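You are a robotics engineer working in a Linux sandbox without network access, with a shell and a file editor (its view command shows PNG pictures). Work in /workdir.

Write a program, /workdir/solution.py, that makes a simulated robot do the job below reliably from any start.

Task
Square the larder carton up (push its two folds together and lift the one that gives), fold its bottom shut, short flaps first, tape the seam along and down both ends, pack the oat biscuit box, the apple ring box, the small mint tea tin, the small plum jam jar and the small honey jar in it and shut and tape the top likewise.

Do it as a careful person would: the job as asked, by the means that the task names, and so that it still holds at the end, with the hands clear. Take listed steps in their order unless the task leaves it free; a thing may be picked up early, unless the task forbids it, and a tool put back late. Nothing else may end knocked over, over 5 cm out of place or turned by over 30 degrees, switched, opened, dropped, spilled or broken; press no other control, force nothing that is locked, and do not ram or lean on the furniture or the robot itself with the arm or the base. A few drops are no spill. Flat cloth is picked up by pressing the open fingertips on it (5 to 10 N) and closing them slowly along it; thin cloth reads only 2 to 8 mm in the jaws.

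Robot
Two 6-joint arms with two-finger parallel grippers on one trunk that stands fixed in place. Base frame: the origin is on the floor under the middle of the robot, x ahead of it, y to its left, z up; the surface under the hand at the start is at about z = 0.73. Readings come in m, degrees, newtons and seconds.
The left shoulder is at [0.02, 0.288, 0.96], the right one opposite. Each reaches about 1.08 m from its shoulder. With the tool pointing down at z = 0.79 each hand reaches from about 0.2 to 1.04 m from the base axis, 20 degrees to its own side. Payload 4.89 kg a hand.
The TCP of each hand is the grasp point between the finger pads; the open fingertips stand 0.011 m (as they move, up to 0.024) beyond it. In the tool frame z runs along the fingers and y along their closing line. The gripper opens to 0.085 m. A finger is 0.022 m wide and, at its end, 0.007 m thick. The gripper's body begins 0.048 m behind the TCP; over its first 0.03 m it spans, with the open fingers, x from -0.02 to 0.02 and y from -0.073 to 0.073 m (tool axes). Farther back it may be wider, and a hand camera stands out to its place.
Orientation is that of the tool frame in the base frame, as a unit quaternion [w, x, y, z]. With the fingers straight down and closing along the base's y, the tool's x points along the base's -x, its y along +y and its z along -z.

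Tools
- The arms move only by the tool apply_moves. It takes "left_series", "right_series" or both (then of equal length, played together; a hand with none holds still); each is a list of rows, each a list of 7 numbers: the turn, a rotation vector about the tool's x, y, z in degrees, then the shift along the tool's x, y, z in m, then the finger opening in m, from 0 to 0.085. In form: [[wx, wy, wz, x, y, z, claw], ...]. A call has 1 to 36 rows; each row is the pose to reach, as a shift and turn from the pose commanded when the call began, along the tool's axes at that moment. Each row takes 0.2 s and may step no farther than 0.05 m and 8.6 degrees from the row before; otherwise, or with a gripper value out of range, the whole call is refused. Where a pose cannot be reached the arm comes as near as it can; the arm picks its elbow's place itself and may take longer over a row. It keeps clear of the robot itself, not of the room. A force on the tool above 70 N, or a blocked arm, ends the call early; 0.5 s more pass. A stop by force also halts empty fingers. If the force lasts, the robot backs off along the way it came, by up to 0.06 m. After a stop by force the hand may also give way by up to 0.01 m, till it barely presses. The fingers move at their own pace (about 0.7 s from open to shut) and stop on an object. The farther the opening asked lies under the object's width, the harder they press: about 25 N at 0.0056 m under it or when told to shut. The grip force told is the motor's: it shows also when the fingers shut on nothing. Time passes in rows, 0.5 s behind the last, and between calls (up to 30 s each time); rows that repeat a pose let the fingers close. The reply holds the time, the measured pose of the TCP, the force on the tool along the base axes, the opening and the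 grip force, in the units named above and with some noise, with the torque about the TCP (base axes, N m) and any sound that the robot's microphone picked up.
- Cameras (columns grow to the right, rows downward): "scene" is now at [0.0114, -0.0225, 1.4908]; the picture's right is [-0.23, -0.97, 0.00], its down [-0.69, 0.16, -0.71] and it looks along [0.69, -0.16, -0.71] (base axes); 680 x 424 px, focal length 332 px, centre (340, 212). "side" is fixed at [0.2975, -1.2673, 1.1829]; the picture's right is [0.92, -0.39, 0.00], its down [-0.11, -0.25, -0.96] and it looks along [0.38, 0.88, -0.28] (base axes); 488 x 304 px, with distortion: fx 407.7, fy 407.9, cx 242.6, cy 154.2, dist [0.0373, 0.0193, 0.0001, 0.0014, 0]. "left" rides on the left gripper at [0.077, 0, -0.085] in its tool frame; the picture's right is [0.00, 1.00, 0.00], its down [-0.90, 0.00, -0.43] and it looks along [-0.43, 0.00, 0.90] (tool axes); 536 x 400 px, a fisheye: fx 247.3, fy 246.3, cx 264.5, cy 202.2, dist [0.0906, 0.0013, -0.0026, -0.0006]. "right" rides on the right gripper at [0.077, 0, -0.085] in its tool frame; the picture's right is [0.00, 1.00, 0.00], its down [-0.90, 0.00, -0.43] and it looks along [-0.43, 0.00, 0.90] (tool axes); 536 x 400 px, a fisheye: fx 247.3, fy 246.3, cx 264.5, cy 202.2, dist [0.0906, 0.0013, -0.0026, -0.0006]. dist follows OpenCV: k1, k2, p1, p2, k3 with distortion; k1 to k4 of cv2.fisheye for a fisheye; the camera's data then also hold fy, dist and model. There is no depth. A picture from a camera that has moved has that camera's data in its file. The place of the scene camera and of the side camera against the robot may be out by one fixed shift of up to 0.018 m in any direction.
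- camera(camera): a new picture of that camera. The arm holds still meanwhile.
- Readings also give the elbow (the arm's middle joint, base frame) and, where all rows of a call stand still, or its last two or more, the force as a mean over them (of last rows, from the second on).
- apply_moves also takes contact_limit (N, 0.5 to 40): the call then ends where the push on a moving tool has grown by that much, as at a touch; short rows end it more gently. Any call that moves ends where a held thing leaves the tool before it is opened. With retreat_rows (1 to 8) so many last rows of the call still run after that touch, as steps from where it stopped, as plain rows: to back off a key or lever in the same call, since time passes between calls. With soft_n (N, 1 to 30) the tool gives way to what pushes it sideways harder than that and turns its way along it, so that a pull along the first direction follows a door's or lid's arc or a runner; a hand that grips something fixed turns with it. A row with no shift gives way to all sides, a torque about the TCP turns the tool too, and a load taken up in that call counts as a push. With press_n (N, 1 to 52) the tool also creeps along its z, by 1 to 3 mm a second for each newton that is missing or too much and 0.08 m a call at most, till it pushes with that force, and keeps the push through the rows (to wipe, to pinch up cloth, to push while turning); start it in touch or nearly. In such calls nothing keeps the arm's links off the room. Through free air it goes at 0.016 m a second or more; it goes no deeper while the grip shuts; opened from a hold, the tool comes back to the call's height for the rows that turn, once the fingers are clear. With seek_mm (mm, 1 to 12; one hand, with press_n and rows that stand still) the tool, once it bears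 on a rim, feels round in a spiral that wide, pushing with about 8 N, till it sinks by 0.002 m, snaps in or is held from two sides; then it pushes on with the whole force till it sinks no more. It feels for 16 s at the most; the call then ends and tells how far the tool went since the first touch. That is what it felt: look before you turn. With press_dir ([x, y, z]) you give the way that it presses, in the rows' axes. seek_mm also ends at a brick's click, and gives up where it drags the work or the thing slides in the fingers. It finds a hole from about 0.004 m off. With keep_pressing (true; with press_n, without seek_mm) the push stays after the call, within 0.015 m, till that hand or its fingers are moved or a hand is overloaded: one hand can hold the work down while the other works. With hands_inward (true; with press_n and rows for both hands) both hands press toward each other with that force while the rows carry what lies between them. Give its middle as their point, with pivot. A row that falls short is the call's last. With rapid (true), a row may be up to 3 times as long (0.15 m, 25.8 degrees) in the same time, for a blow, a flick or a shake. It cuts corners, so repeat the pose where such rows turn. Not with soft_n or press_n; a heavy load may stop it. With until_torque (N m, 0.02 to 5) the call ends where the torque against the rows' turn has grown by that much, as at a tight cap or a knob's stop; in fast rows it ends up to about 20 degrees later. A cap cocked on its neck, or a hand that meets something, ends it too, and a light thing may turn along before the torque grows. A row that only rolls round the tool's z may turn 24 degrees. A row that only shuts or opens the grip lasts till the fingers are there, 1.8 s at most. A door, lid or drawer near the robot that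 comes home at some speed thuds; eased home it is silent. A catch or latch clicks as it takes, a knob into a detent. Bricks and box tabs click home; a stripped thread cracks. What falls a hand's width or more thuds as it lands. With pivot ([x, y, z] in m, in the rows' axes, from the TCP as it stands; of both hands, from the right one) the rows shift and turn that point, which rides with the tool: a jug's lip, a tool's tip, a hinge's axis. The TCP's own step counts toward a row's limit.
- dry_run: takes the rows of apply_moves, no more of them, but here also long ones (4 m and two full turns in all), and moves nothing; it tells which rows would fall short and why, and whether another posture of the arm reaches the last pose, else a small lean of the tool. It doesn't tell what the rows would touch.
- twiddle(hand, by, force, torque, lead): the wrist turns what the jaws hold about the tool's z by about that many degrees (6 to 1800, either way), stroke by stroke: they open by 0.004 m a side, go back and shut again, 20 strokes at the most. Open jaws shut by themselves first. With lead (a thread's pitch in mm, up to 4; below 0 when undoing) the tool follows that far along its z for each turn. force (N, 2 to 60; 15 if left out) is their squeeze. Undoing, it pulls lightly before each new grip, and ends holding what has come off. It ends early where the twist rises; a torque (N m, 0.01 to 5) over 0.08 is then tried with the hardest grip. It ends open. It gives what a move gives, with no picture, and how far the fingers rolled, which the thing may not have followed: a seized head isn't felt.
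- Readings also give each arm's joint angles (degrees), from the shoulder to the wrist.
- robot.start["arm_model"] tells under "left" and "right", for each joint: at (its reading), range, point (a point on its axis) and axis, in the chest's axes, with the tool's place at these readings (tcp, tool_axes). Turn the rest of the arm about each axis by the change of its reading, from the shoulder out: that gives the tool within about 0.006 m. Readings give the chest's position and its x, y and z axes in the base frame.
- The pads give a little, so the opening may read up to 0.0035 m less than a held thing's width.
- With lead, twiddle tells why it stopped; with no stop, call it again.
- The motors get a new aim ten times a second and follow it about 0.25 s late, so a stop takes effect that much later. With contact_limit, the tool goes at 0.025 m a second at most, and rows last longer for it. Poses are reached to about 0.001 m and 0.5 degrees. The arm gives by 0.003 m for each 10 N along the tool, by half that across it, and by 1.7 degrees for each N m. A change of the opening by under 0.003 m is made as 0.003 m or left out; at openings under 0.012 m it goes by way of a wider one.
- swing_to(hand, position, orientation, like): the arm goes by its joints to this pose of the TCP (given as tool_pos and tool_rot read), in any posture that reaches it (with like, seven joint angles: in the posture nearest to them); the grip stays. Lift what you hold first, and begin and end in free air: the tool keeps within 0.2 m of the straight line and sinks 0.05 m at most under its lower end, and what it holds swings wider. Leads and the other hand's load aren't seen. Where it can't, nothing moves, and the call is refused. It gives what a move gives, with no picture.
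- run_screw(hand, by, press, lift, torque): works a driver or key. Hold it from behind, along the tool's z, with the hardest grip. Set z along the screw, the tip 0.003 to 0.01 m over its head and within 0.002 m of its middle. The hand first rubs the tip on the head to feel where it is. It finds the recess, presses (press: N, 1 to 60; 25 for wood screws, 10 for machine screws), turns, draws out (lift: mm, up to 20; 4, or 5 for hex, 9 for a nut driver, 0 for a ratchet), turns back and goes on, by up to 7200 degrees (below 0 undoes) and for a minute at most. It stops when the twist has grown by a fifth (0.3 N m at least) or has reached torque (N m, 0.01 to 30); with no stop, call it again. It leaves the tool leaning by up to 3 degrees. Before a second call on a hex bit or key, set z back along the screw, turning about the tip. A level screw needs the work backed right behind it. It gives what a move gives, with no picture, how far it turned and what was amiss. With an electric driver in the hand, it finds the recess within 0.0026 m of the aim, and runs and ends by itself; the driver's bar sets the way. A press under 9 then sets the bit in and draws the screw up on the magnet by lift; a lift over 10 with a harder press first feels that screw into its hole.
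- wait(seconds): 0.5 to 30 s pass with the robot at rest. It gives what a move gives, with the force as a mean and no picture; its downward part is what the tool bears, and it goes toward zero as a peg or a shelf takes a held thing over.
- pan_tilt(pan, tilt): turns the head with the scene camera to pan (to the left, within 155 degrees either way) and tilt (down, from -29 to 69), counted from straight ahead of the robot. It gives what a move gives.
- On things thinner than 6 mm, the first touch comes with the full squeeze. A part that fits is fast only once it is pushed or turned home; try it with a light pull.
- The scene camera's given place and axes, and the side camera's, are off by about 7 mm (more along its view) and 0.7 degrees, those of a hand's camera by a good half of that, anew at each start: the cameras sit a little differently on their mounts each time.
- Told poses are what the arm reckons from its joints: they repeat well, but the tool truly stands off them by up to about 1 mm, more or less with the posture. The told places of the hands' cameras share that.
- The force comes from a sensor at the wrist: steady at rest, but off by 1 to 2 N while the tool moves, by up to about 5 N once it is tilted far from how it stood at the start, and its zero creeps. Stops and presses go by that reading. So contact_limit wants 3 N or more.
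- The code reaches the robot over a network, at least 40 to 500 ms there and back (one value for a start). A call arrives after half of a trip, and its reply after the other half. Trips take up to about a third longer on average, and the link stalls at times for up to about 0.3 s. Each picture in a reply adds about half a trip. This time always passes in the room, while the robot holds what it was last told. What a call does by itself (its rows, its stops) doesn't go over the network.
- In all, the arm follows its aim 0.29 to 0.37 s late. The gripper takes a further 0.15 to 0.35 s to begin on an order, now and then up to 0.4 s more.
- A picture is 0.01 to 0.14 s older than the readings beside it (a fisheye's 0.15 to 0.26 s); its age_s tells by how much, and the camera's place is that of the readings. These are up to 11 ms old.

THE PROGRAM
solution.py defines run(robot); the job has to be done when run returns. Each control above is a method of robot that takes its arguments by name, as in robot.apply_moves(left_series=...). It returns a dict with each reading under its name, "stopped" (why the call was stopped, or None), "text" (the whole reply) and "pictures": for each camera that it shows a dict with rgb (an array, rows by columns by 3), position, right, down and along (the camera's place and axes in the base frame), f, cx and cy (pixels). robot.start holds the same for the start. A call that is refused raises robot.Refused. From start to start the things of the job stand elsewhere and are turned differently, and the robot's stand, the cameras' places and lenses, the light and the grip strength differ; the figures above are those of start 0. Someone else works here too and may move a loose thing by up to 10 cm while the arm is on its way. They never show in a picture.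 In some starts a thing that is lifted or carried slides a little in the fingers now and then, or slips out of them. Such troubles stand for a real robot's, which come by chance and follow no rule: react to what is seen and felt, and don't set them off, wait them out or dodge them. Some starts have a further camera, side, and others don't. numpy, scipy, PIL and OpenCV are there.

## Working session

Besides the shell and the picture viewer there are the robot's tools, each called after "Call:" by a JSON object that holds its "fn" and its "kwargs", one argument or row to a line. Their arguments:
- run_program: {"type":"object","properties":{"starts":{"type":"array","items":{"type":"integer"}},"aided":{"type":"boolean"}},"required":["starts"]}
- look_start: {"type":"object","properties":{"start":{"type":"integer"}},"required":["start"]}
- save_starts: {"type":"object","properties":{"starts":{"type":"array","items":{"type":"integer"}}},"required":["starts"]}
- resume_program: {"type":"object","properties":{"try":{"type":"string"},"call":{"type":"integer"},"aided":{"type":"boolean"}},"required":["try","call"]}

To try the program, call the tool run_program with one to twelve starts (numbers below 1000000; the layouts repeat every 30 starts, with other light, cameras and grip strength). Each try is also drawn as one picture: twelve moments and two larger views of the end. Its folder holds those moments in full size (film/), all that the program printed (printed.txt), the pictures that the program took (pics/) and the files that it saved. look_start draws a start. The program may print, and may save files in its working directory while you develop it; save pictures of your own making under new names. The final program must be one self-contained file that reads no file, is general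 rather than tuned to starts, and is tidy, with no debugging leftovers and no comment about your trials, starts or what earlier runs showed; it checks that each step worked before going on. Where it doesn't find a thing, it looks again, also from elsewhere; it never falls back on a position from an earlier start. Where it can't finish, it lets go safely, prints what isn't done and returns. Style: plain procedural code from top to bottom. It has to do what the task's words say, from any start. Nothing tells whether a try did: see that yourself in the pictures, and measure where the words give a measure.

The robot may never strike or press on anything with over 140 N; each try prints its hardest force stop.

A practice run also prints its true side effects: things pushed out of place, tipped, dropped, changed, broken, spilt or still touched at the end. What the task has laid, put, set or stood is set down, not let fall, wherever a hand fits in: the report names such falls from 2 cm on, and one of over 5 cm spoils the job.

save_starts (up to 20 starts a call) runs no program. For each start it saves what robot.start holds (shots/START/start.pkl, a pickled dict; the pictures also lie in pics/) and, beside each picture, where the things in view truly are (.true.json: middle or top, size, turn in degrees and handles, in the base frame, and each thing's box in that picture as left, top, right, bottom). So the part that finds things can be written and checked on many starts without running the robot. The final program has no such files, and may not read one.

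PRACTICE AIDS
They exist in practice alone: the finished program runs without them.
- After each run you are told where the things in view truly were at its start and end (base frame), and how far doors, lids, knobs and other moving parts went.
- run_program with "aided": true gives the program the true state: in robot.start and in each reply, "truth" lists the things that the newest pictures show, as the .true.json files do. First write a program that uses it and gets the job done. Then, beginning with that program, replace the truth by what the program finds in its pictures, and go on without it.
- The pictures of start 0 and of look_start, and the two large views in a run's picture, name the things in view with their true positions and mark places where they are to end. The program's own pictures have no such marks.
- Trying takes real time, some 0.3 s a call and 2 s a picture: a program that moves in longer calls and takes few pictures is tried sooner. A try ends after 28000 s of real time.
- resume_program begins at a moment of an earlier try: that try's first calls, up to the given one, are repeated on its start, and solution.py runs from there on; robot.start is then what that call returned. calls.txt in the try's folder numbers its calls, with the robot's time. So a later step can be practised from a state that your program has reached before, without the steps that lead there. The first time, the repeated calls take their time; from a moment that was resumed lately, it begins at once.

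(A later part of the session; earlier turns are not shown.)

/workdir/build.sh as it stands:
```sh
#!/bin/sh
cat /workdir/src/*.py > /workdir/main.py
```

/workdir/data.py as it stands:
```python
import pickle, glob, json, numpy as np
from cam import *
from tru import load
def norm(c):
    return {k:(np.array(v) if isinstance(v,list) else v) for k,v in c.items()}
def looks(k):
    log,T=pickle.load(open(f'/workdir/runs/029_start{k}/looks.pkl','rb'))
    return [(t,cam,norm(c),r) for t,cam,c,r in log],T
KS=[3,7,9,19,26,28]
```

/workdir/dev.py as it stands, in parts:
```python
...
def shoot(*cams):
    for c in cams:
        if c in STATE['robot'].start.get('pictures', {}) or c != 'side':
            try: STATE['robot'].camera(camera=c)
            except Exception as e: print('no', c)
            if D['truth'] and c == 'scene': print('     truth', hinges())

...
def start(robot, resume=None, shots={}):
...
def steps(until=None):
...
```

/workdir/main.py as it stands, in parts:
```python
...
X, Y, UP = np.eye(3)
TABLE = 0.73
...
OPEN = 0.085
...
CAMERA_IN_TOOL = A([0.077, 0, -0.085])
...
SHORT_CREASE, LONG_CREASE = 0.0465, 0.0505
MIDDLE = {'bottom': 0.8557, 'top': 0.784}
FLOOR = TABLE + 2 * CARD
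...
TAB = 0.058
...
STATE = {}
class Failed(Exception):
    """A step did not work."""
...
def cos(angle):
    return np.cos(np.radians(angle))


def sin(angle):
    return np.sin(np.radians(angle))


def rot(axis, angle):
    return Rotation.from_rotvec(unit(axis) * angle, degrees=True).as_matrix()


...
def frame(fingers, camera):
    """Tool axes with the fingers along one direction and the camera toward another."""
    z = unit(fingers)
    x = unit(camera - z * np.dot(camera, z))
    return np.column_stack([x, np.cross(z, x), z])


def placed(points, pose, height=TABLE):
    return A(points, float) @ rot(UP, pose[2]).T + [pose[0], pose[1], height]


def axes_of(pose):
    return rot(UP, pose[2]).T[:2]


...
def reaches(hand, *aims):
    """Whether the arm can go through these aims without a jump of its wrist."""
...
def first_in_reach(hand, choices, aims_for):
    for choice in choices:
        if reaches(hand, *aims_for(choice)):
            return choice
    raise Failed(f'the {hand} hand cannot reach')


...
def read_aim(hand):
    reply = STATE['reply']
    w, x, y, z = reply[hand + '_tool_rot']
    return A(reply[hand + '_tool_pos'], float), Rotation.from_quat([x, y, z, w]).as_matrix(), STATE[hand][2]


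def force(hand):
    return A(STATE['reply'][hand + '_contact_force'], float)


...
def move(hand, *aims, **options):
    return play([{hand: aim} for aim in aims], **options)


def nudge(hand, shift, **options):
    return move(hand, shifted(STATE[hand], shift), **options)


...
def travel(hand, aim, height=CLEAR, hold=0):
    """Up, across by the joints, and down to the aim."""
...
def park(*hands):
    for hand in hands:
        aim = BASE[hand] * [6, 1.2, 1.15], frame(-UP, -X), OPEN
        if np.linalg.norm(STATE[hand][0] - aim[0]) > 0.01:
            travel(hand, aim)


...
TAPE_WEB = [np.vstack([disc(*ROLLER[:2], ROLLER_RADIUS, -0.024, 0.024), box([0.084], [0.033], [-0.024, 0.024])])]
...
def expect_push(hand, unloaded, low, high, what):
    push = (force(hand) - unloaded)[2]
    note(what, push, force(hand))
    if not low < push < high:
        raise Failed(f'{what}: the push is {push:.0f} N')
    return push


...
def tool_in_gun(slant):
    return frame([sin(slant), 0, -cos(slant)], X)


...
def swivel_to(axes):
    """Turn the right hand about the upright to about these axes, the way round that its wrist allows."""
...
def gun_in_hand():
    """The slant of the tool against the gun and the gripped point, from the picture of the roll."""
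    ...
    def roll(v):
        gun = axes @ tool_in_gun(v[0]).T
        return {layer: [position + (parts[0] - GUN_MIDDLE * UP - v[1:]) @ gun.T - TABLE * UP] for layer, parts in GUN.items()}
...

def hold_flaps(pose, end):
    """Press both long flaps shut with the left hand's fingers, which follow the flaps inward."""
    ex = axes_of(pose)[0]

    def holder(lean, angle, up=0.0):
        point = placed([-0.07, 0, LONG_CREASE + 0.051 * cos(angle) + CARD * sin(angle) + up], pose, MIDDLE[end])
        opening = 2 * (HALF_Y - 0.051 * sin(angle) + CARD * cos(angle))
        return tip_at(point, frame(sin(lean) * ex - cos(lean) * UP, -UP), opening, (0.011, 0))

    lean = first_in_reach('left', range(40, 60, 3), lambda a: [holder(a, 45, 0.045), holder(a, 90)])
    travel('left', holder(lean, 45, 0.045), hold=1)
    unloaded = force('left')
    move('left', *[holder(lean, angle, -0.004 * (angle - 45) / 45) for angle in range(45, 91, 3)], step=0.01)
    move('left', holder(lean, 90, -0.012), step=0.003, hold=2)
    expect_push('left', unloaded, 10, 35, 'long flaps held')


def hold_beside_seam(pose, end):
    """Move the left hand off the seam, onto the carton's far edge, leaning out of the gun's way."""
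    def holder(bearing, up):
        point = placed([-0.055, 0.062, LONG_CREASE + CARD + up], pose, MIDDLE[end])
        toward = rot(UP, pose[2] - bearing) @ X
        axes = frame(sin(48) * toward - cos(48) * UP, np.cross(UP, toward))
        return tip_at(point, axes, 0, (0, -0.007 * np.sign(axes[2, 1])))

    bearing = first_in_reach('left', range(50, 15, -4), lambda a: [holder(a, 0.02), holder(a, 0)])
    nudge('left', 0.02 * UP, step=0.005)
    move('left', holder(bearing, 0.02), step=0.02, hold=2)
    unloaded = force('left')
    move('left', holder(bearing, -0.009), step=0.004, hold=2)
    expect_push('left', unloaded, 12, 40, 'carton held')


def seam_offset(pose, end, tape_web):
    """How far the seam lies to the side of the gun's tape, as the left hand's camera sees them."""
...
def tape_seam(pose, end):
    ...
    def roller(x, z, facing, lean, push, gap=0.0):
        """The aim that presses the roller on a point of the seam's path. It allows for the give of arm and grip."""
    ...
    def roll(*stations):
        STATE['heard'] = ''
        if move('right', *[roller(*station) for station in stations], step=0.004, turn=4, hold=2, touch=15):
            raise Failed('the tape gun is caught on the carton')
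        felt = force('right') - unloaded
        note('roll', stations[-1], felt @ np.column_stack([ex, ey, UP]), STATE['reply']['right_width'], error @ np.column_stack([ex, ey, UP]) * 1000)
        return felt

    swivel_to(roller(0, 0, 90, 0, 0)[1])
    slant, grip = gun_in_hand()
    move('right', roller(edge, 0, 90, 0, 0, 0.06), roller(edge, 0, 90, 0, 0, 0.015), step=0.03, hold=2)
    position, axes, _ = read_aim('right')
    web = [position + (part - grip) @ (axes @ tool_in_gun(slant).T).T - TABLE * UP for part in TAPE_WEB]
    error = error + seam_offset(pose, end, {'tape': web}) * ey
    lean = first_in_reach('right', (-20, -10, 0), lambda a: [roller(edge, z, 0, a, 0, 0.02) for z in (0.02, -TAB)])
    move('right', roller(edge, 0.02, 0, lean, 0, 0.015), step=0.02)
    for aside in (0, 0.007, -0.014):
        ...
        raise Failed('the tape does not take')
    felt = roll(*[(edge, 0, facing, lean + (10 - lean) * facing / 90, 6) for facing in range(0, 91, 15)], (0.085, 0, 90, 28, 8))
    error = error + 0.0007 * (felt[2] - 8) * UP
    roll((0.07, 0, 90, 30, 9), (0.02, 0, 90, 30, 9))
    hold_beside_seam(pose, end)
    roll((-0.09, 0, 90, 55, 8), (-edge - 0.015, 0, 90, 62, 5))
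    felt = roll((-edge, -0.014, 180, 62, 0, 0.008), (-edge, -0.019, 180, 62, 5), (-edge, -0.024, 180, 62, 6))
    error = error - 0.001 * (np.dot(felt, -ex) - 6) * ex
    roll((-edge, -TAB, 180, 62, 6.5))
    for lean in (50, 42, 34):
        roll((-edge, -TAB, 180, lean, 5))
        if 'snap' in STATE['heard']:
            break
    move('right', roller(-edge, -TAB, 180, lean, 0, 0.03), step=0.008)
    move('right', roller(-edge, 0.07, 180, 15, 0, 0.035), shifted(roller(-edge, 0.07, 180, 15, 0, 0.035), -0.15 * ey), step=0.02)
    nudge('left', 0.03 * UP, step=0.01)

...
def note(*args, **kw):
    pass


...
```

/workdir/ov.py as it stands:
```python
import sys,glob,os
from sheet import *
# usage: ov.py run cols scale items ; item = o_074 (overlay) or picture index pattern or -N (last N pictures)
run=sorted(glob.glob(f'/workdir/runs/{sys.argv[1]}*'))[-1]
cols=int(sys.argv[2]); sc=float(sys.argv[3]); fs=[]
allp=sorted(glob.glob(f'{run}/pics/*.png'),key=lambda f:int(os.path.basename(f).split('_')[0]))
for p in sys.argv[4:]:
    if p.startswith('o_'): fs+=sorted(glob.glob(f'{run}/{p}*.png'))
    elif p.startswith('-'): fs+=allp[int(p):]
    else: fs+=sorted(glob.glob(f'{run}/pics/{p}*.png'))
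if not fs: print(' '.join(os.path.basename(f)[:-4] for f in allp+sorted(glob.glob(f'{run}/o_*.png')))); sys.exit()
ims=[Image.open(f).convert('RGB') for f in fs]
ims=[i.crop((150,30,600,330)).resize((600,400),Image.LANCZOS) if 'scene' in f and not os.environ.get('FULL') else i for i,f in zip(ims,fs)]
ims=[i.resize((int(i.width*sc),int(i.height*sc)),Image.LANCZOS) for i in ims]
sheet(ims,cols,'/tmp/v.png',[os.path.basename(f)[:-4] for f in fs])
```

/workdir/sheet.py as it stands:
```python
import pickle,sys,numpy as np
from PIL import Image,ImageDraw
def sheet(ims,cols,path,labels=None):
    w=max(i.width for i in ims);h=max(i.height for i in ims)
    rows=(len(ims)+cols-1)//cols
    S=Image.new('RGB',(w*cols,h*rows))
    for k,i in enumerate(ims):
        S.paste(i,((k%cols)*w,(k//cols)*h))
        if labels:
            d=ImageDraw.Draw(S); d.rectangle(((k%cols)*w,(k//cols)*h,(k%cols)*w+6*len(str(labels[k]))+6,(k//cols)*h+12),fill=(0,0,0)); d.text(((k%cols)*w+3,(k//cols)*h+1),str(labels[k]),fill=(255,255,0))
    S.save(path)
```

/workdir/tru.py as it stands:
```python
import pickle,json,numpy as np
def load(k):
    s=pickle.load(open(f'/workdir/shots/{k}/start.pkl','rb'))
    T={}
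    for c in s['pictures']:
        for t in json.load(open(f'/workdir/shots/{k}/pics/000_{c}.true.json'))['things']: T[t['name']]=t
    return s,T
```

```bash
cd /workdir && cat dev.py solution.py fake.py
```

```text
import sys, os, pickle, time, traceback, glob, re
sys.path.insert(0, '/workdir')
import numpy as np, cv2
from PIL import Image
import main as M
from main import STATE, A
np.set_printoptions(suppress=True, precision=4, linewidth=200)
D = {'n': 0, 'truth': {}, 'shots': {}, 'sounds': [], 'k': 0}

class Proxy:
    def __init__(self, robot):
        self.robot, self.start, self.Refused = robot, robot.start, robot.Refused
    def __getattr__(self, name):
        def call(**kw):
            r = getattr(self.robot, name)(**kw)
            if name != 'dry_run': D['n'] += 1
            D['t'] = r.get('time_s', D.get('t'))
            m = re.search(r'heard[^:]*: ?([^\n]*)', r.get('text', ''))
            if m: D['sounds'].append(m.group(1)[:60])
            if r.get('stopped') and 'as much as' not in r['stopped']: print(f"  #{D['n']} STOP", r['stopped'][:200])
            if name == 'camera' and r.get('truth'):
                t = r['truth']; D['truth'] = {x['name']: x for x in (t['things'] if isinstance(t, dict) else t)}
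            return r
        return call

def fmt(v):
    if isinstance(v, (float, np.floating)): return f'{v:.4g}' if abs(v) < 1 else f'{v:.1f}'
    if isinstance(v, np.ndarray): return '[' + ' '.join(fmt(float(np.round(x, 4))) for x in v.ravel()) + ']'
    if isinstance(v, (list, tuple)): return '(' + ' '.join(map(fmt, v)) + ')'
    if isinstance(v, dict): return '{' + ', '.join(f'{k[:5]}:{fmt(x)}' for k, x in v.items()) + '}'
    return str(v)

def hinges():
    T = D['truth']
    return ' '.join(f"{''.join(w[0] for w in n.split()[2:])}={t['now']:.0f}" for n, t in sorted(T.items()) if 'now' in t) + ' ' + \
        ' '.join(f"{t['centre']} {t['yaw']} {t['tilt']}" for n, t in T.items() if n == 'larder carton')

def overlay(view, body, pose):
    im = view['rgb'].copy()
    for parts in body.values():
        c, r = M.pixels(view, sum(M.outline(view, [M.placed(p, pose) for p in parts], 0.5, 100)) / 2)
        for a, b in zip(c, r): cv2.circle(im, (int(round(a)), int(round(b))), 0, (255, 0, 255), -1)
    return im

def shoot(*cams):
    for c in cams:
        if c in STATE['robot'].start.get('pictures', {}) or c != 'side':
            try: STATE['robot'].camera(camera=c)
            except Exception as e: print('no', c)
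            if D['truth'] and c == 'scene': print('     truth', hinges())

def note(tag, *vals, view=None, body=None, pose=None, image=None):
    snd = (' heard: ' + ' | '.join(D['sounds'])) if D['sounds'] else ''
    D['sounds'] = []
    print(f"  #{D['n']} {D.get('t', 0):.0f}s {tag}:", *map(fmt, vals), snd, flush=True)
    if view is not None:
        if pose is None: pose = next(v for v in vals if isinstance(v, np.ndarray))
        image = overlay(view, body, pose)
        if D['truth'] and tag in ('carton',): print('     truth', hinges())
        for name in ['tape gun'] * (tag == 'gun') + [v for v in vals if isinstance(v, str)]:
            for n, t in D['truth'].items():
                if name in n and 'goal' not in n: print('     truth', n, t.get('centre'), t.get('yaw'))
    if image is not None:
        Image.fromarray(image).save(f"o_{D['n']:03d}_{tag.replace(' ', '_')}.png")
    shoot(*D['shots'].get(tag, ()))

def checkpoint(tag, **kw):
    pickle.dump(({k: v for k, v in STATE.items() if k not in ('robot', 'reply')}, D['n'], D['k'], kw), open(f"state_{D['n']}.pkl", 'wb'))
    print(f"== {tag} (call {D['n']}, {D.get('t', 0):.0f}s, cpu {time.process_time():.0f})", flush=True)

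develop = M.develop
M.develop = lambda p: dict(develop(p), rgb=p['rgb'])
M.note, M.checkpoint = note, checkpoint

def start(robot, resume=None, shots={}):
    M.begin(Proxy(robot)) if not resume else None
    D['shots'] = shots
    if resume:
        run, n = resume
        state, D['n'], D['k'], kw = pickle.load(open(glob.glob(f'/workdir/runs/{run}*/state_{n}.pkl')[0], 'rb'))
        STATE.update({'heard': '', **state}, robot=Proxy(robot), reply=robot.start)
        return kw

def steps(until=None):
    while D['k'] < len(M.STEPS):
        name, step = M.STEPS[D['k']]
        checkpoint(name)
        if name == until: return
        if not attempt(step): return
        D['k'] += 1
    checkpoint('end')

def attempt(step):
    try:
        step()
        return True
    except Exception:
        print(f"FAILED at #{D['n']}", traceback.format_exc()[-900:])
        shoot('scene', 'side', 'left', 'right')

def where(tag, *hands):
    for h in hands or ('left', 'right'):
        p, R, _ = M.read_aim(h); r = STATE['reply']
        print(f"  #{D['n']} {tag} {h} p={fmt(p)} err={fmt((p - STATE[h][0]) * 1000)} rot={fmt(M.turn_between(STATE[h][1], R))} F={fmt(M.force(h))} w={r[h + '_width']} q={np.round(r[h + '_joint angles']).astype(int)}")

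def trace(*cams):
    play = M.play
    def traced(way, **kw):
        out = play(way, **kw)
        where('', *way[0]); shoot(*cams)
        return out
    M.play = traced

def dry(hand, *aims):
    p, R, _ = STATE[hand]
    rows = [[*M.turn_between(R, a[1]).tolist(), *(R.T @ (a[0] - p)).tolist(), float(a[2])] for a in aims]
    r = STATE['robot'].dry_run(**{hand + '_series': rows})
    return r.get('text', r) if isinstance(r, dict) else r
import sys
sys.path.insert(0, '/workdir')
import dev
from main import *

def run(robot):
    dev.start(robot, ('050', 227), shots={'set': ['right'], 'short flaps': ['scene'], 'long flap shut': ['scene']})
    if not dev.attempt(STEPS[dev.D['k']][1]):
        set_jaws('right', OPEN); nudge('right', 0.1 * UP)
    else:
        dev.D['k'] += 1
    dev.steps()
"""Offline: play the whole job on nominal poses, report reach and clearance."""
import sys, re, pickle, types, traceback, numpy as np
from tru import load
from data import norm
src = open('main.py').read()
src = re.sub(r"raise Failed\((?!f?'the [^\n]*(cannot reach|out of reach))", "(", src).replace("eased = squeeze + ", "eased = squeeze + 0 * ")
M = types.ModuleType('M'); exec(compile(src, 'main.py', 'exec'), M.__dict__)
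from numpy import array as A
S = M.STATE; UP = M.UP
C, L = pickle.load(open('coarse.pkl', 'rb')), pickle.load(open('leaf.pkl', 'rb'))
LIM = A([[-170, 170], [-95, 112], [8, 164], [-66, 273], [8, 170], [-175, 175]])
W = {}
def spheres(hand, aim):
    q = M.joints_for(hand, *aim[:2]); side = np.sign(M.BASE[hand][1]); z = aim[1][:, 2]
    out, across = M.rot(UP, -side * q[0]).T[:2]; ac = -side * across
    el = M.BASE[hand] + 0.425 * (M.sin(q[1]) * out + M.cos(q[1]) * UP)
    w1 = el + 0.392 * (M.sin(q[1] + q[2]) * out + M.cos(q[1] + q[2]) * UP)
    w2 = w1 + 0.134 * ac; w3 = aim[0] - 0.242 * z; link = (w3 - w2) / 0.1
    seg = lambda a, b, n, r, nm: [(p, r, nm) for p in np.linspace(a, b, n)]
    P = seg(el, w1, 10, 0.04, 'fore') + seg(w1 - 0.015 * ac, w2, 5, 0.041, 'w1') + seg(w2 - 0.02 * link, w3, 4, 0.041, 'w2') + seg(w3 - 0.02 * z, aim[0] - 0.135 * z, 5, 0.04, 'w3')
    h = aim[2] / 2
    for nm, pts in (('tip', M.box([-.011, .011], [-h - .007, h + .007], [0.011 if h > .035 else 0.02])), ('joint', M.box([-.012, .012], [-h - .031, h + .031], [-.028])),
                    ('knuckle', M.box([-.018, .018], [-.068, 0, .068], [-.076])), ('cam', M.box([.068, .1], [-.018, .018], [-.085, -.115])), ('back', M.box([-.057], [-.018, .018], [-.085, -.12]))):
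        P += [(p, 0, nm) for p in aim[0] + pts @ aim[1].T]
    return A([p for p, _, _ in P]), A([r for _, r, _ in P]), [n for _, _, n in P]
def boxdist(P, c, R, half):
    d = np.abs((P - c) @ R) - half
    return np.linalg.norm(np.maximum(d, 0), axis=1) + np.minimum(d.max(1), 0)
def flag(key, val):
    key = (W['step'],) + key
    if key not in W['out'] or val < W['out'][key][0]: W['out'][key] = (val, W['line'])
def check(hands):
    sp = {}
    for h in ('left', 'right'):
        q = M.joints_for(h, *S[h][:2])
        if q is None: flag((h, 'FAR'), -1); return
        m = np.minimum(q - LIM[:, 0], LIM[:, 1] - q)
        if h in hands:
            if m.min() < 1: flag((h, f'LIMIT{m.argmin()}'), m.min() / 1000)
            if h in W['q'] and np.abs(q - W['q'][h]).max() > 40: flag((h, f'JUMP{np.abs(q - W["q"][h]).argmax()}'), -1)
        W['q'][h] = q
        sp[h] = spheres(h, S[h])
    for h in hands:
        P, r, nm = sp[h]; tips = A([n in ('tip',) for n in nm]); fingers = A([n in ('tip', 'joint') for n in nm])
        obs = {'table': np.where(M.distance_to(W['table']['top'], P) < r + 0.02, P[:, 2] - 0.73 + tips * 0.1 + 0.005, 1)}
        lp = L[W['k']]
        obs['leaf'] = boxdist(P, M.placed([0, 0.0725, 0.13], lp), M.rot(UP, lp[2]) @ M.rot(M.X, -29), A([0.212, 0.003, 0.15]))
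        for n, (p, st, _) in W['goods'].items():
            half = A(M.GOODS[n][:3]) / 2
            obs[n.split()[0]] = boxdist(P, M.placed([0, 0, st + half[2]], p), M.rot(UP, p[2]), half) + (0.1 * fingers if W['step'].startswith('pack') else 0)
        if not (W['step'].startswith('tape') and h == 'right'):
            g = S['gun']; Rg = M.rot(UP, g[2]); Q = P - M.placed([0.036, 0.008, 0], g)
            obs['gun'] = np.minimum.reduce([np.hypot(np.maximum(np.hypot(Q[:, 0], Q[:, 1]) - 0.054, 0), np.maximum(Q[:, 2] - 0.058, 0)), boxdist(P, M.placed([-0.09, -0.017, 0.029], g), Rg, A([0.063, 0.011, 0.02])), boxdist(P, M.placed([0.115, -0.04, 0.029], g), Rg, A([0.04, 0.022, 0.029]))])
        if W['step'].startswith(('tape', 'fold')) or W['step'].startswith('pack'):
            c = S['carton']; top = 0.18 if 'bottom' in W['step'] or 'pack' in W['step'] else 0.108
            d = boxdist(P, M.placed([0, 0, top / 2], c), M.rot(UP, c[2]), A([0.113, 0.078, top / 2])) + 0.1 * tips
            obs['carton'] = d + 0.1 * fingers * ('fold' in W['step'])
            if 'pack' in W['step']:
                obs['carton'] = np.minimum.reduce([boxdist(P, M.placed([sx * 0.1117, sy * 0.0767, 0.09], c), M.rot(UP, c[2]), A([0.0017 if sx else 0.11, 0.0017 if sy else 0.075, 0.0895])) for sx, sy in ((1, 0), (-1, 0), (0, 1), (0, -1))])
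        o = 'left' if h == 'right' else 'right'
        obs['arm'] = (np.linalg.norm(P[:, None] - sp[o][0], axis=2) - sp[o][1]).min(1) - 0.01
        for n, d in obs.items():
            d = d - r
            if d.min() < W['tol']: flag((h, nm[d.argmin()], n), d.min())
def play(way, step=0.04, turn=8.0, hold=0, touch=None, **kw):
    st = traceback.extract_stack(); W['line'] = next(f'{f.name}:{f.lineno}' for f in st[::-1][1:] if f.name not in ('move', 'nudge', 'travel', 'set_jaws', 'park')) + ('T' if any(f.name == 'travel' for f in st) else '')
    rows = M.rows_along(way, step, turn)
    W['time'] += 0.2 * (len(rows) + hold) + 0.8
    if touch and step <= 0.002: rows = rows[:max(1, len(rows) // 2)]
    for i, row in enumerate(rows):
        S.update(row)
        if step > 0.01 or i % 3 == 0 or i == len(rows) - 1: check(list(row))
    for h in way[0]: S['reply'][h + '_width'] = S[h][2]
    return bool(touch and step <= 0.002)
M.play = play
M.force = lambda h: np.zeros(3)
M.snap = lambda c: W['view']
M.read_aim = lambda h: S[h]
M.search = lambda view, body, guess, *a: (A(guess, float), 1.0)
M.polish = lambda f, start, steps: A(start, float)
M.gun_in_hand = lambda: (M.GUN_SLANT, M.GUN_GRIP)
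M.calibrate0 = M.calibrate
def find_goods(view, names, near, span):
    if span < 0.1: W['goods'][names[0]] = (A(near), 0, 1)
    return {n: W['goods'][n] for n in names}
M.find_goods = find_goods
pick0 = M.pick
def pick(hand, name, goods, leans):
    W['goods'].pop(name, None); W['log'].append(f'{name[:3]}:{hand[0]}')
    return pick0(hand, name, goods, leans)
M.pick = pick
def job(k, tol=0.005, only=None):
    s, T = load(k); W.update(k=k, out={}, q={}, step='survey', tol=tol, time=0, log=[])
    W['view'] = M.develop(norm(s['pictures']['scene'])); W['table'] = M.table_map(W['view'])
    W['goods'] = {n: (A([*t['centre'][:2], t['yaw']]), 0.01, 1) for n in M.GOODS for m, t in T.items() if m.endswith(n) and 'goal' not in m}
    S.clear(); S.update({'robot': None, 'reply': dict(s), 'laden': [], 'scene shift': np.zeros(3), 'mount': {c: np.zeros(6) for c in ('scene', 'left', 'right')}})
    for h in M.BASE:
        w, x, y, z = s[h + '_tool_rot']; S[h] = A(s[h + '_tool_pos']), M.Rotation.from_quat([x, y, z, w]).as_matrix(), 0.085
    S['gun'] = C[k][1]
    M.find_on_table = lambda name, *a: (M.park('left', 'right'), C[k][0] if 'carton' in name else C[k][1])[1]
    M.agreement = lambda *a: 1.0
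    errs = []
    for name, step in M.STEPS:
        W['step'] = name
        try: step()
        except M.Failed as e:
            errs.append(f'{name}: {e} @' + ' '.join(f'{f.name}:{f.lineno}' for f in traceback.extract_tb(e.__traceback__)[2:-1]))
            if name.startswith('stand'): S['carton'] = S['work']
    print(f"--- {k} work {S['work'].round(2)} t={W['time']:.0f}", ' '.join(x for x in W['log']) if len(W['log']) != 5 else '')
    for e in errs: print('    !!', e)
    for key, (v, line) in W['out'].items():
        if not (key[0].startswith('pack') and key[-1] == 'carton' and v > -0.001) and not errs and key[0] != 'tape top': print('      ', *key, f'{v * 1000:.0f}', line)
if __name__ == '__main__':
    for k in map(int, sys.argv[1:]) if sys.argv[1:] else range(30): job(k)
```

```bash
cd /workdir && python3 - <<'EOF'
import re
p='src/a_base.py'; s=open(p).read()
s=s.replace("'top': 0.784}","'top': 0.7822}")
open(p,'w').write(s)
p='src/e_tape.py'; s=open(p).read()
s=s.replace('''def hold_flaps(pose, end):
''','''def press_down(unloaded, wanted, what):
    """Shift the left hand, which rests on the carton, until it pushes down about that hard."""
    for _ in range(4):
        push = (force('left') - unloaded)[2]
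        note(what, push, force('left'))
        if abs(push - wanted) < 4:
            return
        nudge('left', np.clip(0.0005 * (push - wanted), -0.003, 0.003) * UP, step=0.003, hold=2)
    raise Failed(f'{what}: the push is {push:.0f} N')


def hold_flaps(pose, end):
''')
s=s.replace("expect_push('left', unloaded, 10, 35, 'long flaps held')","press_down(unloaded, 18, 'long flaps held')")
s=s.replace("expect_push('left', unloaded, 12, 40, 'carton held')","press_down(unloaded, 20, 'carton held')")
old=s[s.index("    swivel_to(roller(0, 0, 90, 0, 0)[1])"):s.index("    roll((-edge, -TAB, 180, 62, 6.5))")]
new='''    def settle(x, z, facing, lean, push):
        """Press the roller on one point, and shift the whole path until the push there is as planned."""
        nonlocal error
        normal = cos(facing) * ex + sin(facing) * UP
        give = np.dot(roller(x, z, facing, lean, 0)[0] - roller(x, z, facing, lean, 1)[0], normal)
        for _ in range(4):
            excess = np.dot(roll((x, z, facing, lean, push)), normal) - push
            error = error + excess * give * normal
            if abs(excess) < 2:
                return
        raise Failed('the carton is not felt under the roller')

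    swivel_to(roller(0, 0, 90, 0, 0)[1])
    slant, grip = gun_in_hand()
    move('right', roller(edge, 0, 90, 0, 0, 0.06), roller(edge, 0, 90, 0, 0, 0.015), step=0.03, hold=2)
    position, axes, _ = read_aim('right')
    web = [position + (part - grip) @ (axes @ tool_in_gun(slant).T).T - TABLE * UP for part in TAPE_WEB]
    error = error + (seam_offset(pose, end, {'tape': web}) - 0.04) * ey
    move('right', roller(0.095, 0, 90, 28, 0, 0.01), step=0.015, hold=2)
    unloaded = force('right')
    settle(0.095, 0, 90, 28, 7)
    nudge('right', 0.02 * UP, step=0.01)
    error = error + 0.04 * ey
    lean = first_in_reach('right', (-20, -10, 0), lambda a: [roller(edge, z, 0, a, 0, 0.02) for z in (0.02, -TAB)])
    move('right', roller(edge, 0.02, 0, lean, 0, 0.015), step=0.02)
    for aside in (0, 0.007, -0.014):
        error = error + aside * ey
        move('right', roller(edge, -TAB, 0, lean, 0, 0.012), step=0.015, hold=2)
        unloaded = force('right')
        settle(edge, -TAB, 0, lean, 4)
        roll((edge, -TAB, 0, lean, 6.5), (edge, 0.035 - TAB, 0, lean, 6.5))
        if 'rip' in STATE['heard']:
            break
        nudge('right', 0.02 * ex, step=0.01)
    else:
        raise Failed('the tape does not take')
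    roll(*[(edge, 0, facing, lean + (10 - lean) * facing / 90, 6) for facing in range(0, 91, 15)], (0.085, 0, 90, 28, 8))
    roll((0.07, 0, 90, 30, 9), (0.02, 0, 90, 30, 9))
    hold_beside_seam(pose, end)
    settle(0.02, 0, 90, 30, 9)
    roll((-0.09, 0, 90, 55, 8), (-edge - 0.015, 0, 90, 62, 5))
    roll((-edge, -0.014, 180, 62, 0, 0.008), (-edge, -0.019, 180, 62, 4))
    settle(-edge, -0.022, 180, 62, 5)
'''
s=s.replace(old,new)
open(p,'w').write(s)
EOF
./build.sh; ls runs | tail -3; grep -n "roll\|held\|seam\|in hand" runs/050_start0/printed.txt runs/051_start0/printed.txt | cut -c1-220 | head -50
cat > solution.py <<'EOF'
import sys
sys.path.insert(0, '/workdir')
import dev
from main import *

def run(robot):
    dev.start(robot, ('051', 331), shots={'roll': ['left']})
    dev.steps()
    park('left', 'right')
    dev.shoot('scene')
    for end in (1, -1):
        pose = STATE['carton']; ex, ey = axes_of(pose)
        hand = 'right' if end == 1 else 'left'
        target = placed([end * 0.11, 0, 0.04], pose, MIDDLE['top'])
        eye = target + end * 0.10 * ex + 0.16 * UP
        for cam in (ey, -ey, ex, -ex):
            axes = frame(target - eye, cam) @ rot(Y, 15)
            aim = eye - axes @ CAMERA_IN_TOOL, axes, OPEN
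            if reaches(hand, aim):
                travel(hand, aim, hold=2); dev.shoot(hand); park(hand); break
EOF
```

```text
049_start0
050_start0
051_start0
runs/050_start0/printed.txt:1:  #113 335s in hand: 42.6 [-52.8 -16.2 -3.7] 0.7659 
runs/050_start0/printed.txt:2:  #115 341s seam: 0.0065 0.7127 tape 0.0085 0.4324 
runs/050_start0/printed.txt:4:  #118 348s roll: (0.1134 -0.058 0 -20 4) [4.5 0.2512 -0.4] 0.0221 [0 -2.0 0] 
runs/050_start0/printed.txt:5:  #119 352s roll: (0.1134 -0.023 0 -20 6.5) [5.5 0.0483 -0.9] 0.0224 [0.7244 -2.0 0]  heard: rip, rip
runs/050_start0/printed.txt:6:  #121 366s roll: (0.085 0 90 28 8) [0.3703 -1.9 7.5] 0.0221 [0.7244 -2.0 0]  heard: rip | rip
runs/050_start0/printed.txt:7:  #122 370s roll: (0.02 0 90 30 9) [1.2 -1.5 8.8] 0.0221 [0.7244 -2.0 -0.35]  heard: rip, rip
runs/050_start0/printed.txt:8:  #123 STOP stopped in row 4 (left hand): the held thing left the tool; the commanded pose is now the measured one
runs/050_start0/printed.txt:9:  #126 381s carton held: 13.9 [-0.7 0.8 13.0] 
runs/050_start0/printed.txt:10:  #128 395s roll: (-0.1284 0 90 62 5) [-0.2642 -2.1 1.4] 0.0221 [0.7244 -2.0 -0.35]  heard: rip, rip, rip, rip, rip | rip, rip
runs/050_start0/printed.txt:11:  #129 399s roll: (-0.1134 -0.024 180 62 6) [-10.1 -1.7 2.4] 0.0231 [0.7244 -2.0 -0.35]  heard: rip
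runs/050_start0/printed.txt:12:  #130 402s roll: (-0.1134 -0.058 180 62 6.5) [-6.7 -2.3 2.3] 0.0231 [-3.4 -2.0 -0.35]  heard: rip
runs/050_start0/printed.txt:13:  #131 405s roll: (-0.1134 -0.058 180 50 5) [-4.7 -1.8 1.1] 0.0231 [-3.4 -2.0 -0.35] 
runs/050_start0/printed.txt:14:  #132 408s roll: (-0.1134 -0.058 180 42 5) [-5.6 -1.5 0.8] 0.0231 [-3.4 -2.0 -0.35]  heard: snap
runs/050_start0/printed.txt:15:  #137 422s in hand: 43.5 [-52.1 -14.2 -6.7] 0.659 
runs/051_start0/printed.txt:41:  #316 956s short flaps held: 3.1 [-0.4 -0.5 2.9] 
runs/051_start0/printed.txt:50:  #337 1035s long flaps held: 15.4 [-0.2 0 15.2] 
runs/051_start0/printed.txt:54:  #345 1054s in hand: 40.6 [-52.6 -19.9 5.7] 0.5921 
runs/051_start0/printed.txt:55:== gun in hand (call 347, 1065s, cpu 10)
runs/051_start0/printed.txt:56:  #349 1072s in hand: 42.0 [-51.2 -15.9 -4.7] 0.7688 
runs/051_start0/printed.txt:57:  #351 1077s seam: 0.005 0.623 tape 0.0065 0.4578 
runs/051_start0/printed.txt:58:  #354 1084s roll: (0.1134 -0.058 0 -20 4) [3.9 0.4231 -0.5] 0.0221 [0 -1.5 0]  heard: rip
runs/051_start0/printed.txt:59:  #355 1088s roll: (0.1134 -0.023 0 -20 6.5) [5.9 0.3891 -1.4] 0.0224 [-0.1886 -1.5 0]  heard: rip, rip
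runs/051_start0/printed.txt:60:  #357 1102s roll: (0.085 0 90 28 8) [0.298 -0.8433 0.1] 0.0221 [-0.1886 -1.5 0] 
runs/051_start0/printed.txt:61:  #358 1107s roll: (0.02 0 90 30 9) [1.4 -0.4709 9.6] 0.0221 [-0.1886 -1.5 -5.5]  heard: rip, rip
runs/051_start0/printed.txt:62:  #359 STOP stopped in row 4 (left hand): the held thing left the tool; the commanded pose is now the measured one
runs/051_start0/printed.txt:63:  #362 1117s carton held: 7.8 [-1.2 2.7 7.2] 
runs/051_start0/printed.txt:72:    tape_seam(pose, end)
runs/051_start0/printed.txt:74:  File "/workdir/main.py", line 952, in tape_seam
runs/051_start0/printed.txt:75:    hold_beside_seam(pose, end)
runs/051_start0/printed.txt:77:  File "/workdir/main.py", line 888, in hold_beside_seam
runs/051_start0/printed.txt:78:    expect_push('left', unloaded, 12, 40, 'carton held')
runs/051_start0/printed.txt:82:main.Failed: carton held: the push is 8 N
```

Call:
{"fn": "resume_program", "kwargs": {
  "try": "051_start0",
  "call": 331,
  "aided": true
}}

```text
start 0: the program ran to its end; ended at 1238 s after 82 calls; force stops 0; side effects: none; picture: runs/052_start0/film.png
truly, at the start (base frame, m): larder carton middle [0.722, -0.264, 0.732], turned -80.0 degrees; oat biscuit box middle [0.826, 0.016, 0.761], turned -95.0 degrees; larder carton inside top [0.678, -0.272, 0.808], turned -80.0 degrees; apple ring box middle [0.918, 0.03, 0.765], turned -95.0 degrees; small mint tea tin middle [0.835, 0.12, 0.774], turned -95.0 degrees; small plum jam jar middle [0.744, 0.114, 0.771], turned -95.0 degrees; small honey jar middle [0.736, 0.018, 0.771], turned -95.0 degrees; larder carton back bottom flap middle [0.661, -0.427, 0.741], turned to 0.0 degrees (shut 90.0, open 0.0); larder carton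 back wall middle [0.748, -0.411, 0.741], turned to 178.0 degrees (shut 90.0, open 0.0); larder carton right bottom flap middle [0.671, -0.461, 0.734], turned to -0.0 degrees (shut 90.0, open 0.0); larder carton front bottom flap middle [0.635, -0.279, 0.732], turned to 0.0 degrees (shut 90.0, open 0.0); larder carton left bottom flap middle [0.632, -0.244, 0.738], turned to 0.0 degrees (shut 90.0, open 0.0); larder carton right wall middle [0.755, -0.446, 0.734], turned to 2.0 degrees (shut 90.0, open 0.0); larder carton left wall middle [0.716, -0.229, 0.738], turned to 2.0 degrees (shut 90.0, open 0.0); larder carton back top flap middle [0.836, -0.396, 0.741], turned to 0.0 degrees (shut 90.0, open 0.0); larder carton right top flap middle [0.838, -0.431, 0.734], turned to -0.0 degrees (shut 90.0, open 0.0)
truly, at the end (base frame, m): larder carton middle [0.799, -0.19, 0.782], turned -45.0 degrees
truly, parts that move: larder carton back bottom flap turns from 90 (shut) to 0 (open) degrees: 0 at the start, 0 to 90.2 on the way, 90 at the end; larder carton back wall turns from 90 (shut) to 0 (open) degrees: 178 at the start, 90.1 to 178 on the way, 90.2 at the end; larder carton right bottom flap turns from 90 (shut) to 0 (open) degrees: -0 at the start, -0 to 89.8 on the way, 89.7 at the end; larder carton front bottom flap turns from 90 (shut) to 0 (open) degrees: 0 at the start, 0 to 90.2 on the way, 90 at the end; larder carton left bottom flap turns from 90 (shut) to 0 (open) degrees: 0 at the start, 0 to 89.8 on the way, 89.7 at the end; larder carton right wall turns from 90 (shut) to 0 (open) degrees: 2 at the start, 2 to 89.9 on the way, 89.8 at the end; larder carton left wall turns from 90 (shut) to 0 (open) degrees: 2 at the start, 2 to 89.9 on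 the way, 89.8 at the end; larder carton back top flap turns from 90 (shut) to 0 (open) degrees: 0 at the start, -0.6 to 90.3 on the way, 90.2 at the end
flaps held: 18.1 [-0.4 -0.4 18.3] 
  #339 1040s carton: [0.7444 -0.2442 -46.1] 0.8003 
     truth btf=90 bw=90 ftf=90 ltf=90 lw=90 rbf=90 rtf=90 rw=90 [0.798, -0.19, 0.782] -45.0 90
  #341 1046s gun: [0.7601 -0.7324 8.8] 0.9232 
     truth blue tape gun [0.761, -0.734, 0.759] 9.0
  #344 1055s gun grip: 0.0221 [-1.0 -0.9 3.3] 
  #345 1055s in hand: 41.4 [-53.7 -19.7 5.0] 0.7126 
== gun in hand (call 347, 1065s, cpu 4)
  #349 1072s in hand: 42.1 [-52.7 -16.0 -3.7] 0.7616 
  #351 1078s seam: 0.004 0.6449 tape 0.008 0.4651 
     truth blue tape gun [0.859, -0.363, 1.006] 16.0
  #353 1083s roll: (0.095 0 90 28 7) [-1.1 0.0494 4.1] 0.0221 [0 -44.0 0] 
  #355 1085s roll: (0.095 0 90 28 7) [-1.3 0.54 7.4] 0.0221 [0 -44.0 -2.0] 
  #360 1094s roll: (0.1134 -0.058 0 -20 4) [4.0 0.293 0.3] 0.0221 [0 -4.0 -1.7]  heard: rip
  #362 1098s roll: (0.1134 -0.023 0 -20 6.5) [5.4 0.1078 -0.1] 0.0224 [0.0494 -4.0 -1.7]  heard: snap, rip
  #365 1112s roll: (0.085 0 90 28 8) [1.4 -0.8921 7.2] 0.0221 [0.0494 -4.0 -1.7]  heard: rip, rip | rip
  #367 1117s roll: (0.02 0 90 30 9) [1.2 -0.967 9.6] 0.0221 [0.0494 -4.0 -1.7]  heard: rip, rip
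  #369 STOP stopped in row 4 (left hand): the held thing left the tool; the commanded pose is now the measured one
  #372 1128s carton held: 11.0 [-1.7 2.3 10.5] 
  #373 1129s carton held: 16.6 [-2.6 2.2 16.1] 
  #374 1130s roll: (0.02 0 90 30 9) [0.2998 -0.8427 2.3] 0.0221 [0.0494 -4.0 -1.7] 
  #376 1132s roll: (0.02 0 90 30 9) [-1.2 -0.8018 11.0] 0.0221 [0.0494 -4.0 -6.8]  heard: rip
  #378 1134s roll: (0.02 0 90 30 9) [-0.4128 -0.5741 8.3] 0.0221 [0.0494 -4.0 -5.3] 
  #381 1148s roll: (-0.1284 0 90 62 5) [-0.5173 -2.4 1.4] 0.0221 [0.0494 -4.0 -5.8]  heard: rip, rip, rip, rip | rip, rip, rip
  #383 1152s roll: (-0.1134 -0.019 180 62 4) [-10.0 -1.6 2.7] 0.0231 [0.0494 -4.0 -5.8]  heard: rip
  #385 1153s roll: (-0.1134 -0.022 180 62 5) [-9.4 -1.6 3.0] 0.0231 [0.0494 -4.0 -5.8] 
  #387 1155s roll: (-0.1134 -0.022 180 62 5) [-4.3 -1.7 1.5] 0.0231 [-3.8 -4.0 -5.8] 
  #389 1158s roll: (-0.1134 -0.058 180 62 6.5) [-7.7 -2.6 2.4] 0.0231 [-3.2 -4.0 -5.8]  heard: rip, snap, rip
  #391 1162s roll: (-0.1134 -0.058 180 50 5) [-4.6 -1.6 0.9] 0.0231 [-3.2 -4.0 -5.8] 
  #393 1164s roll: (-0.1134 -0.058 180 42 5) [-6.8 -1.8 1.6] 0.0231 [-3.2 -4.0 -5.8]  heard: snap
  #399 1179s in hand: 41.3 [-53.4 -14.1 -5.3] 0.6717 
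  #403 1200s gun down: [-0.7 0.2 -3.2] 
== park (call 405, 1204s, cpu 5)
== end (call 406, 1211s, cpu 5)
     truth  [0.799, -0.19, 0.782] -45.0 90
```

```bash
cd /workdir
python3 ov.py 052 | tail -5; python3 ov.py 052 2 1 -1 -2 -3
```

```text
Traceback (most recent call last):
  File "/workdir/ov.py", line 5, in <module>
    cols=int(sys.argv[2]); sc=float(sys.argv[3]); fs=[]
             ~~~~~~~~^^^
IndexError: list index out of range
```

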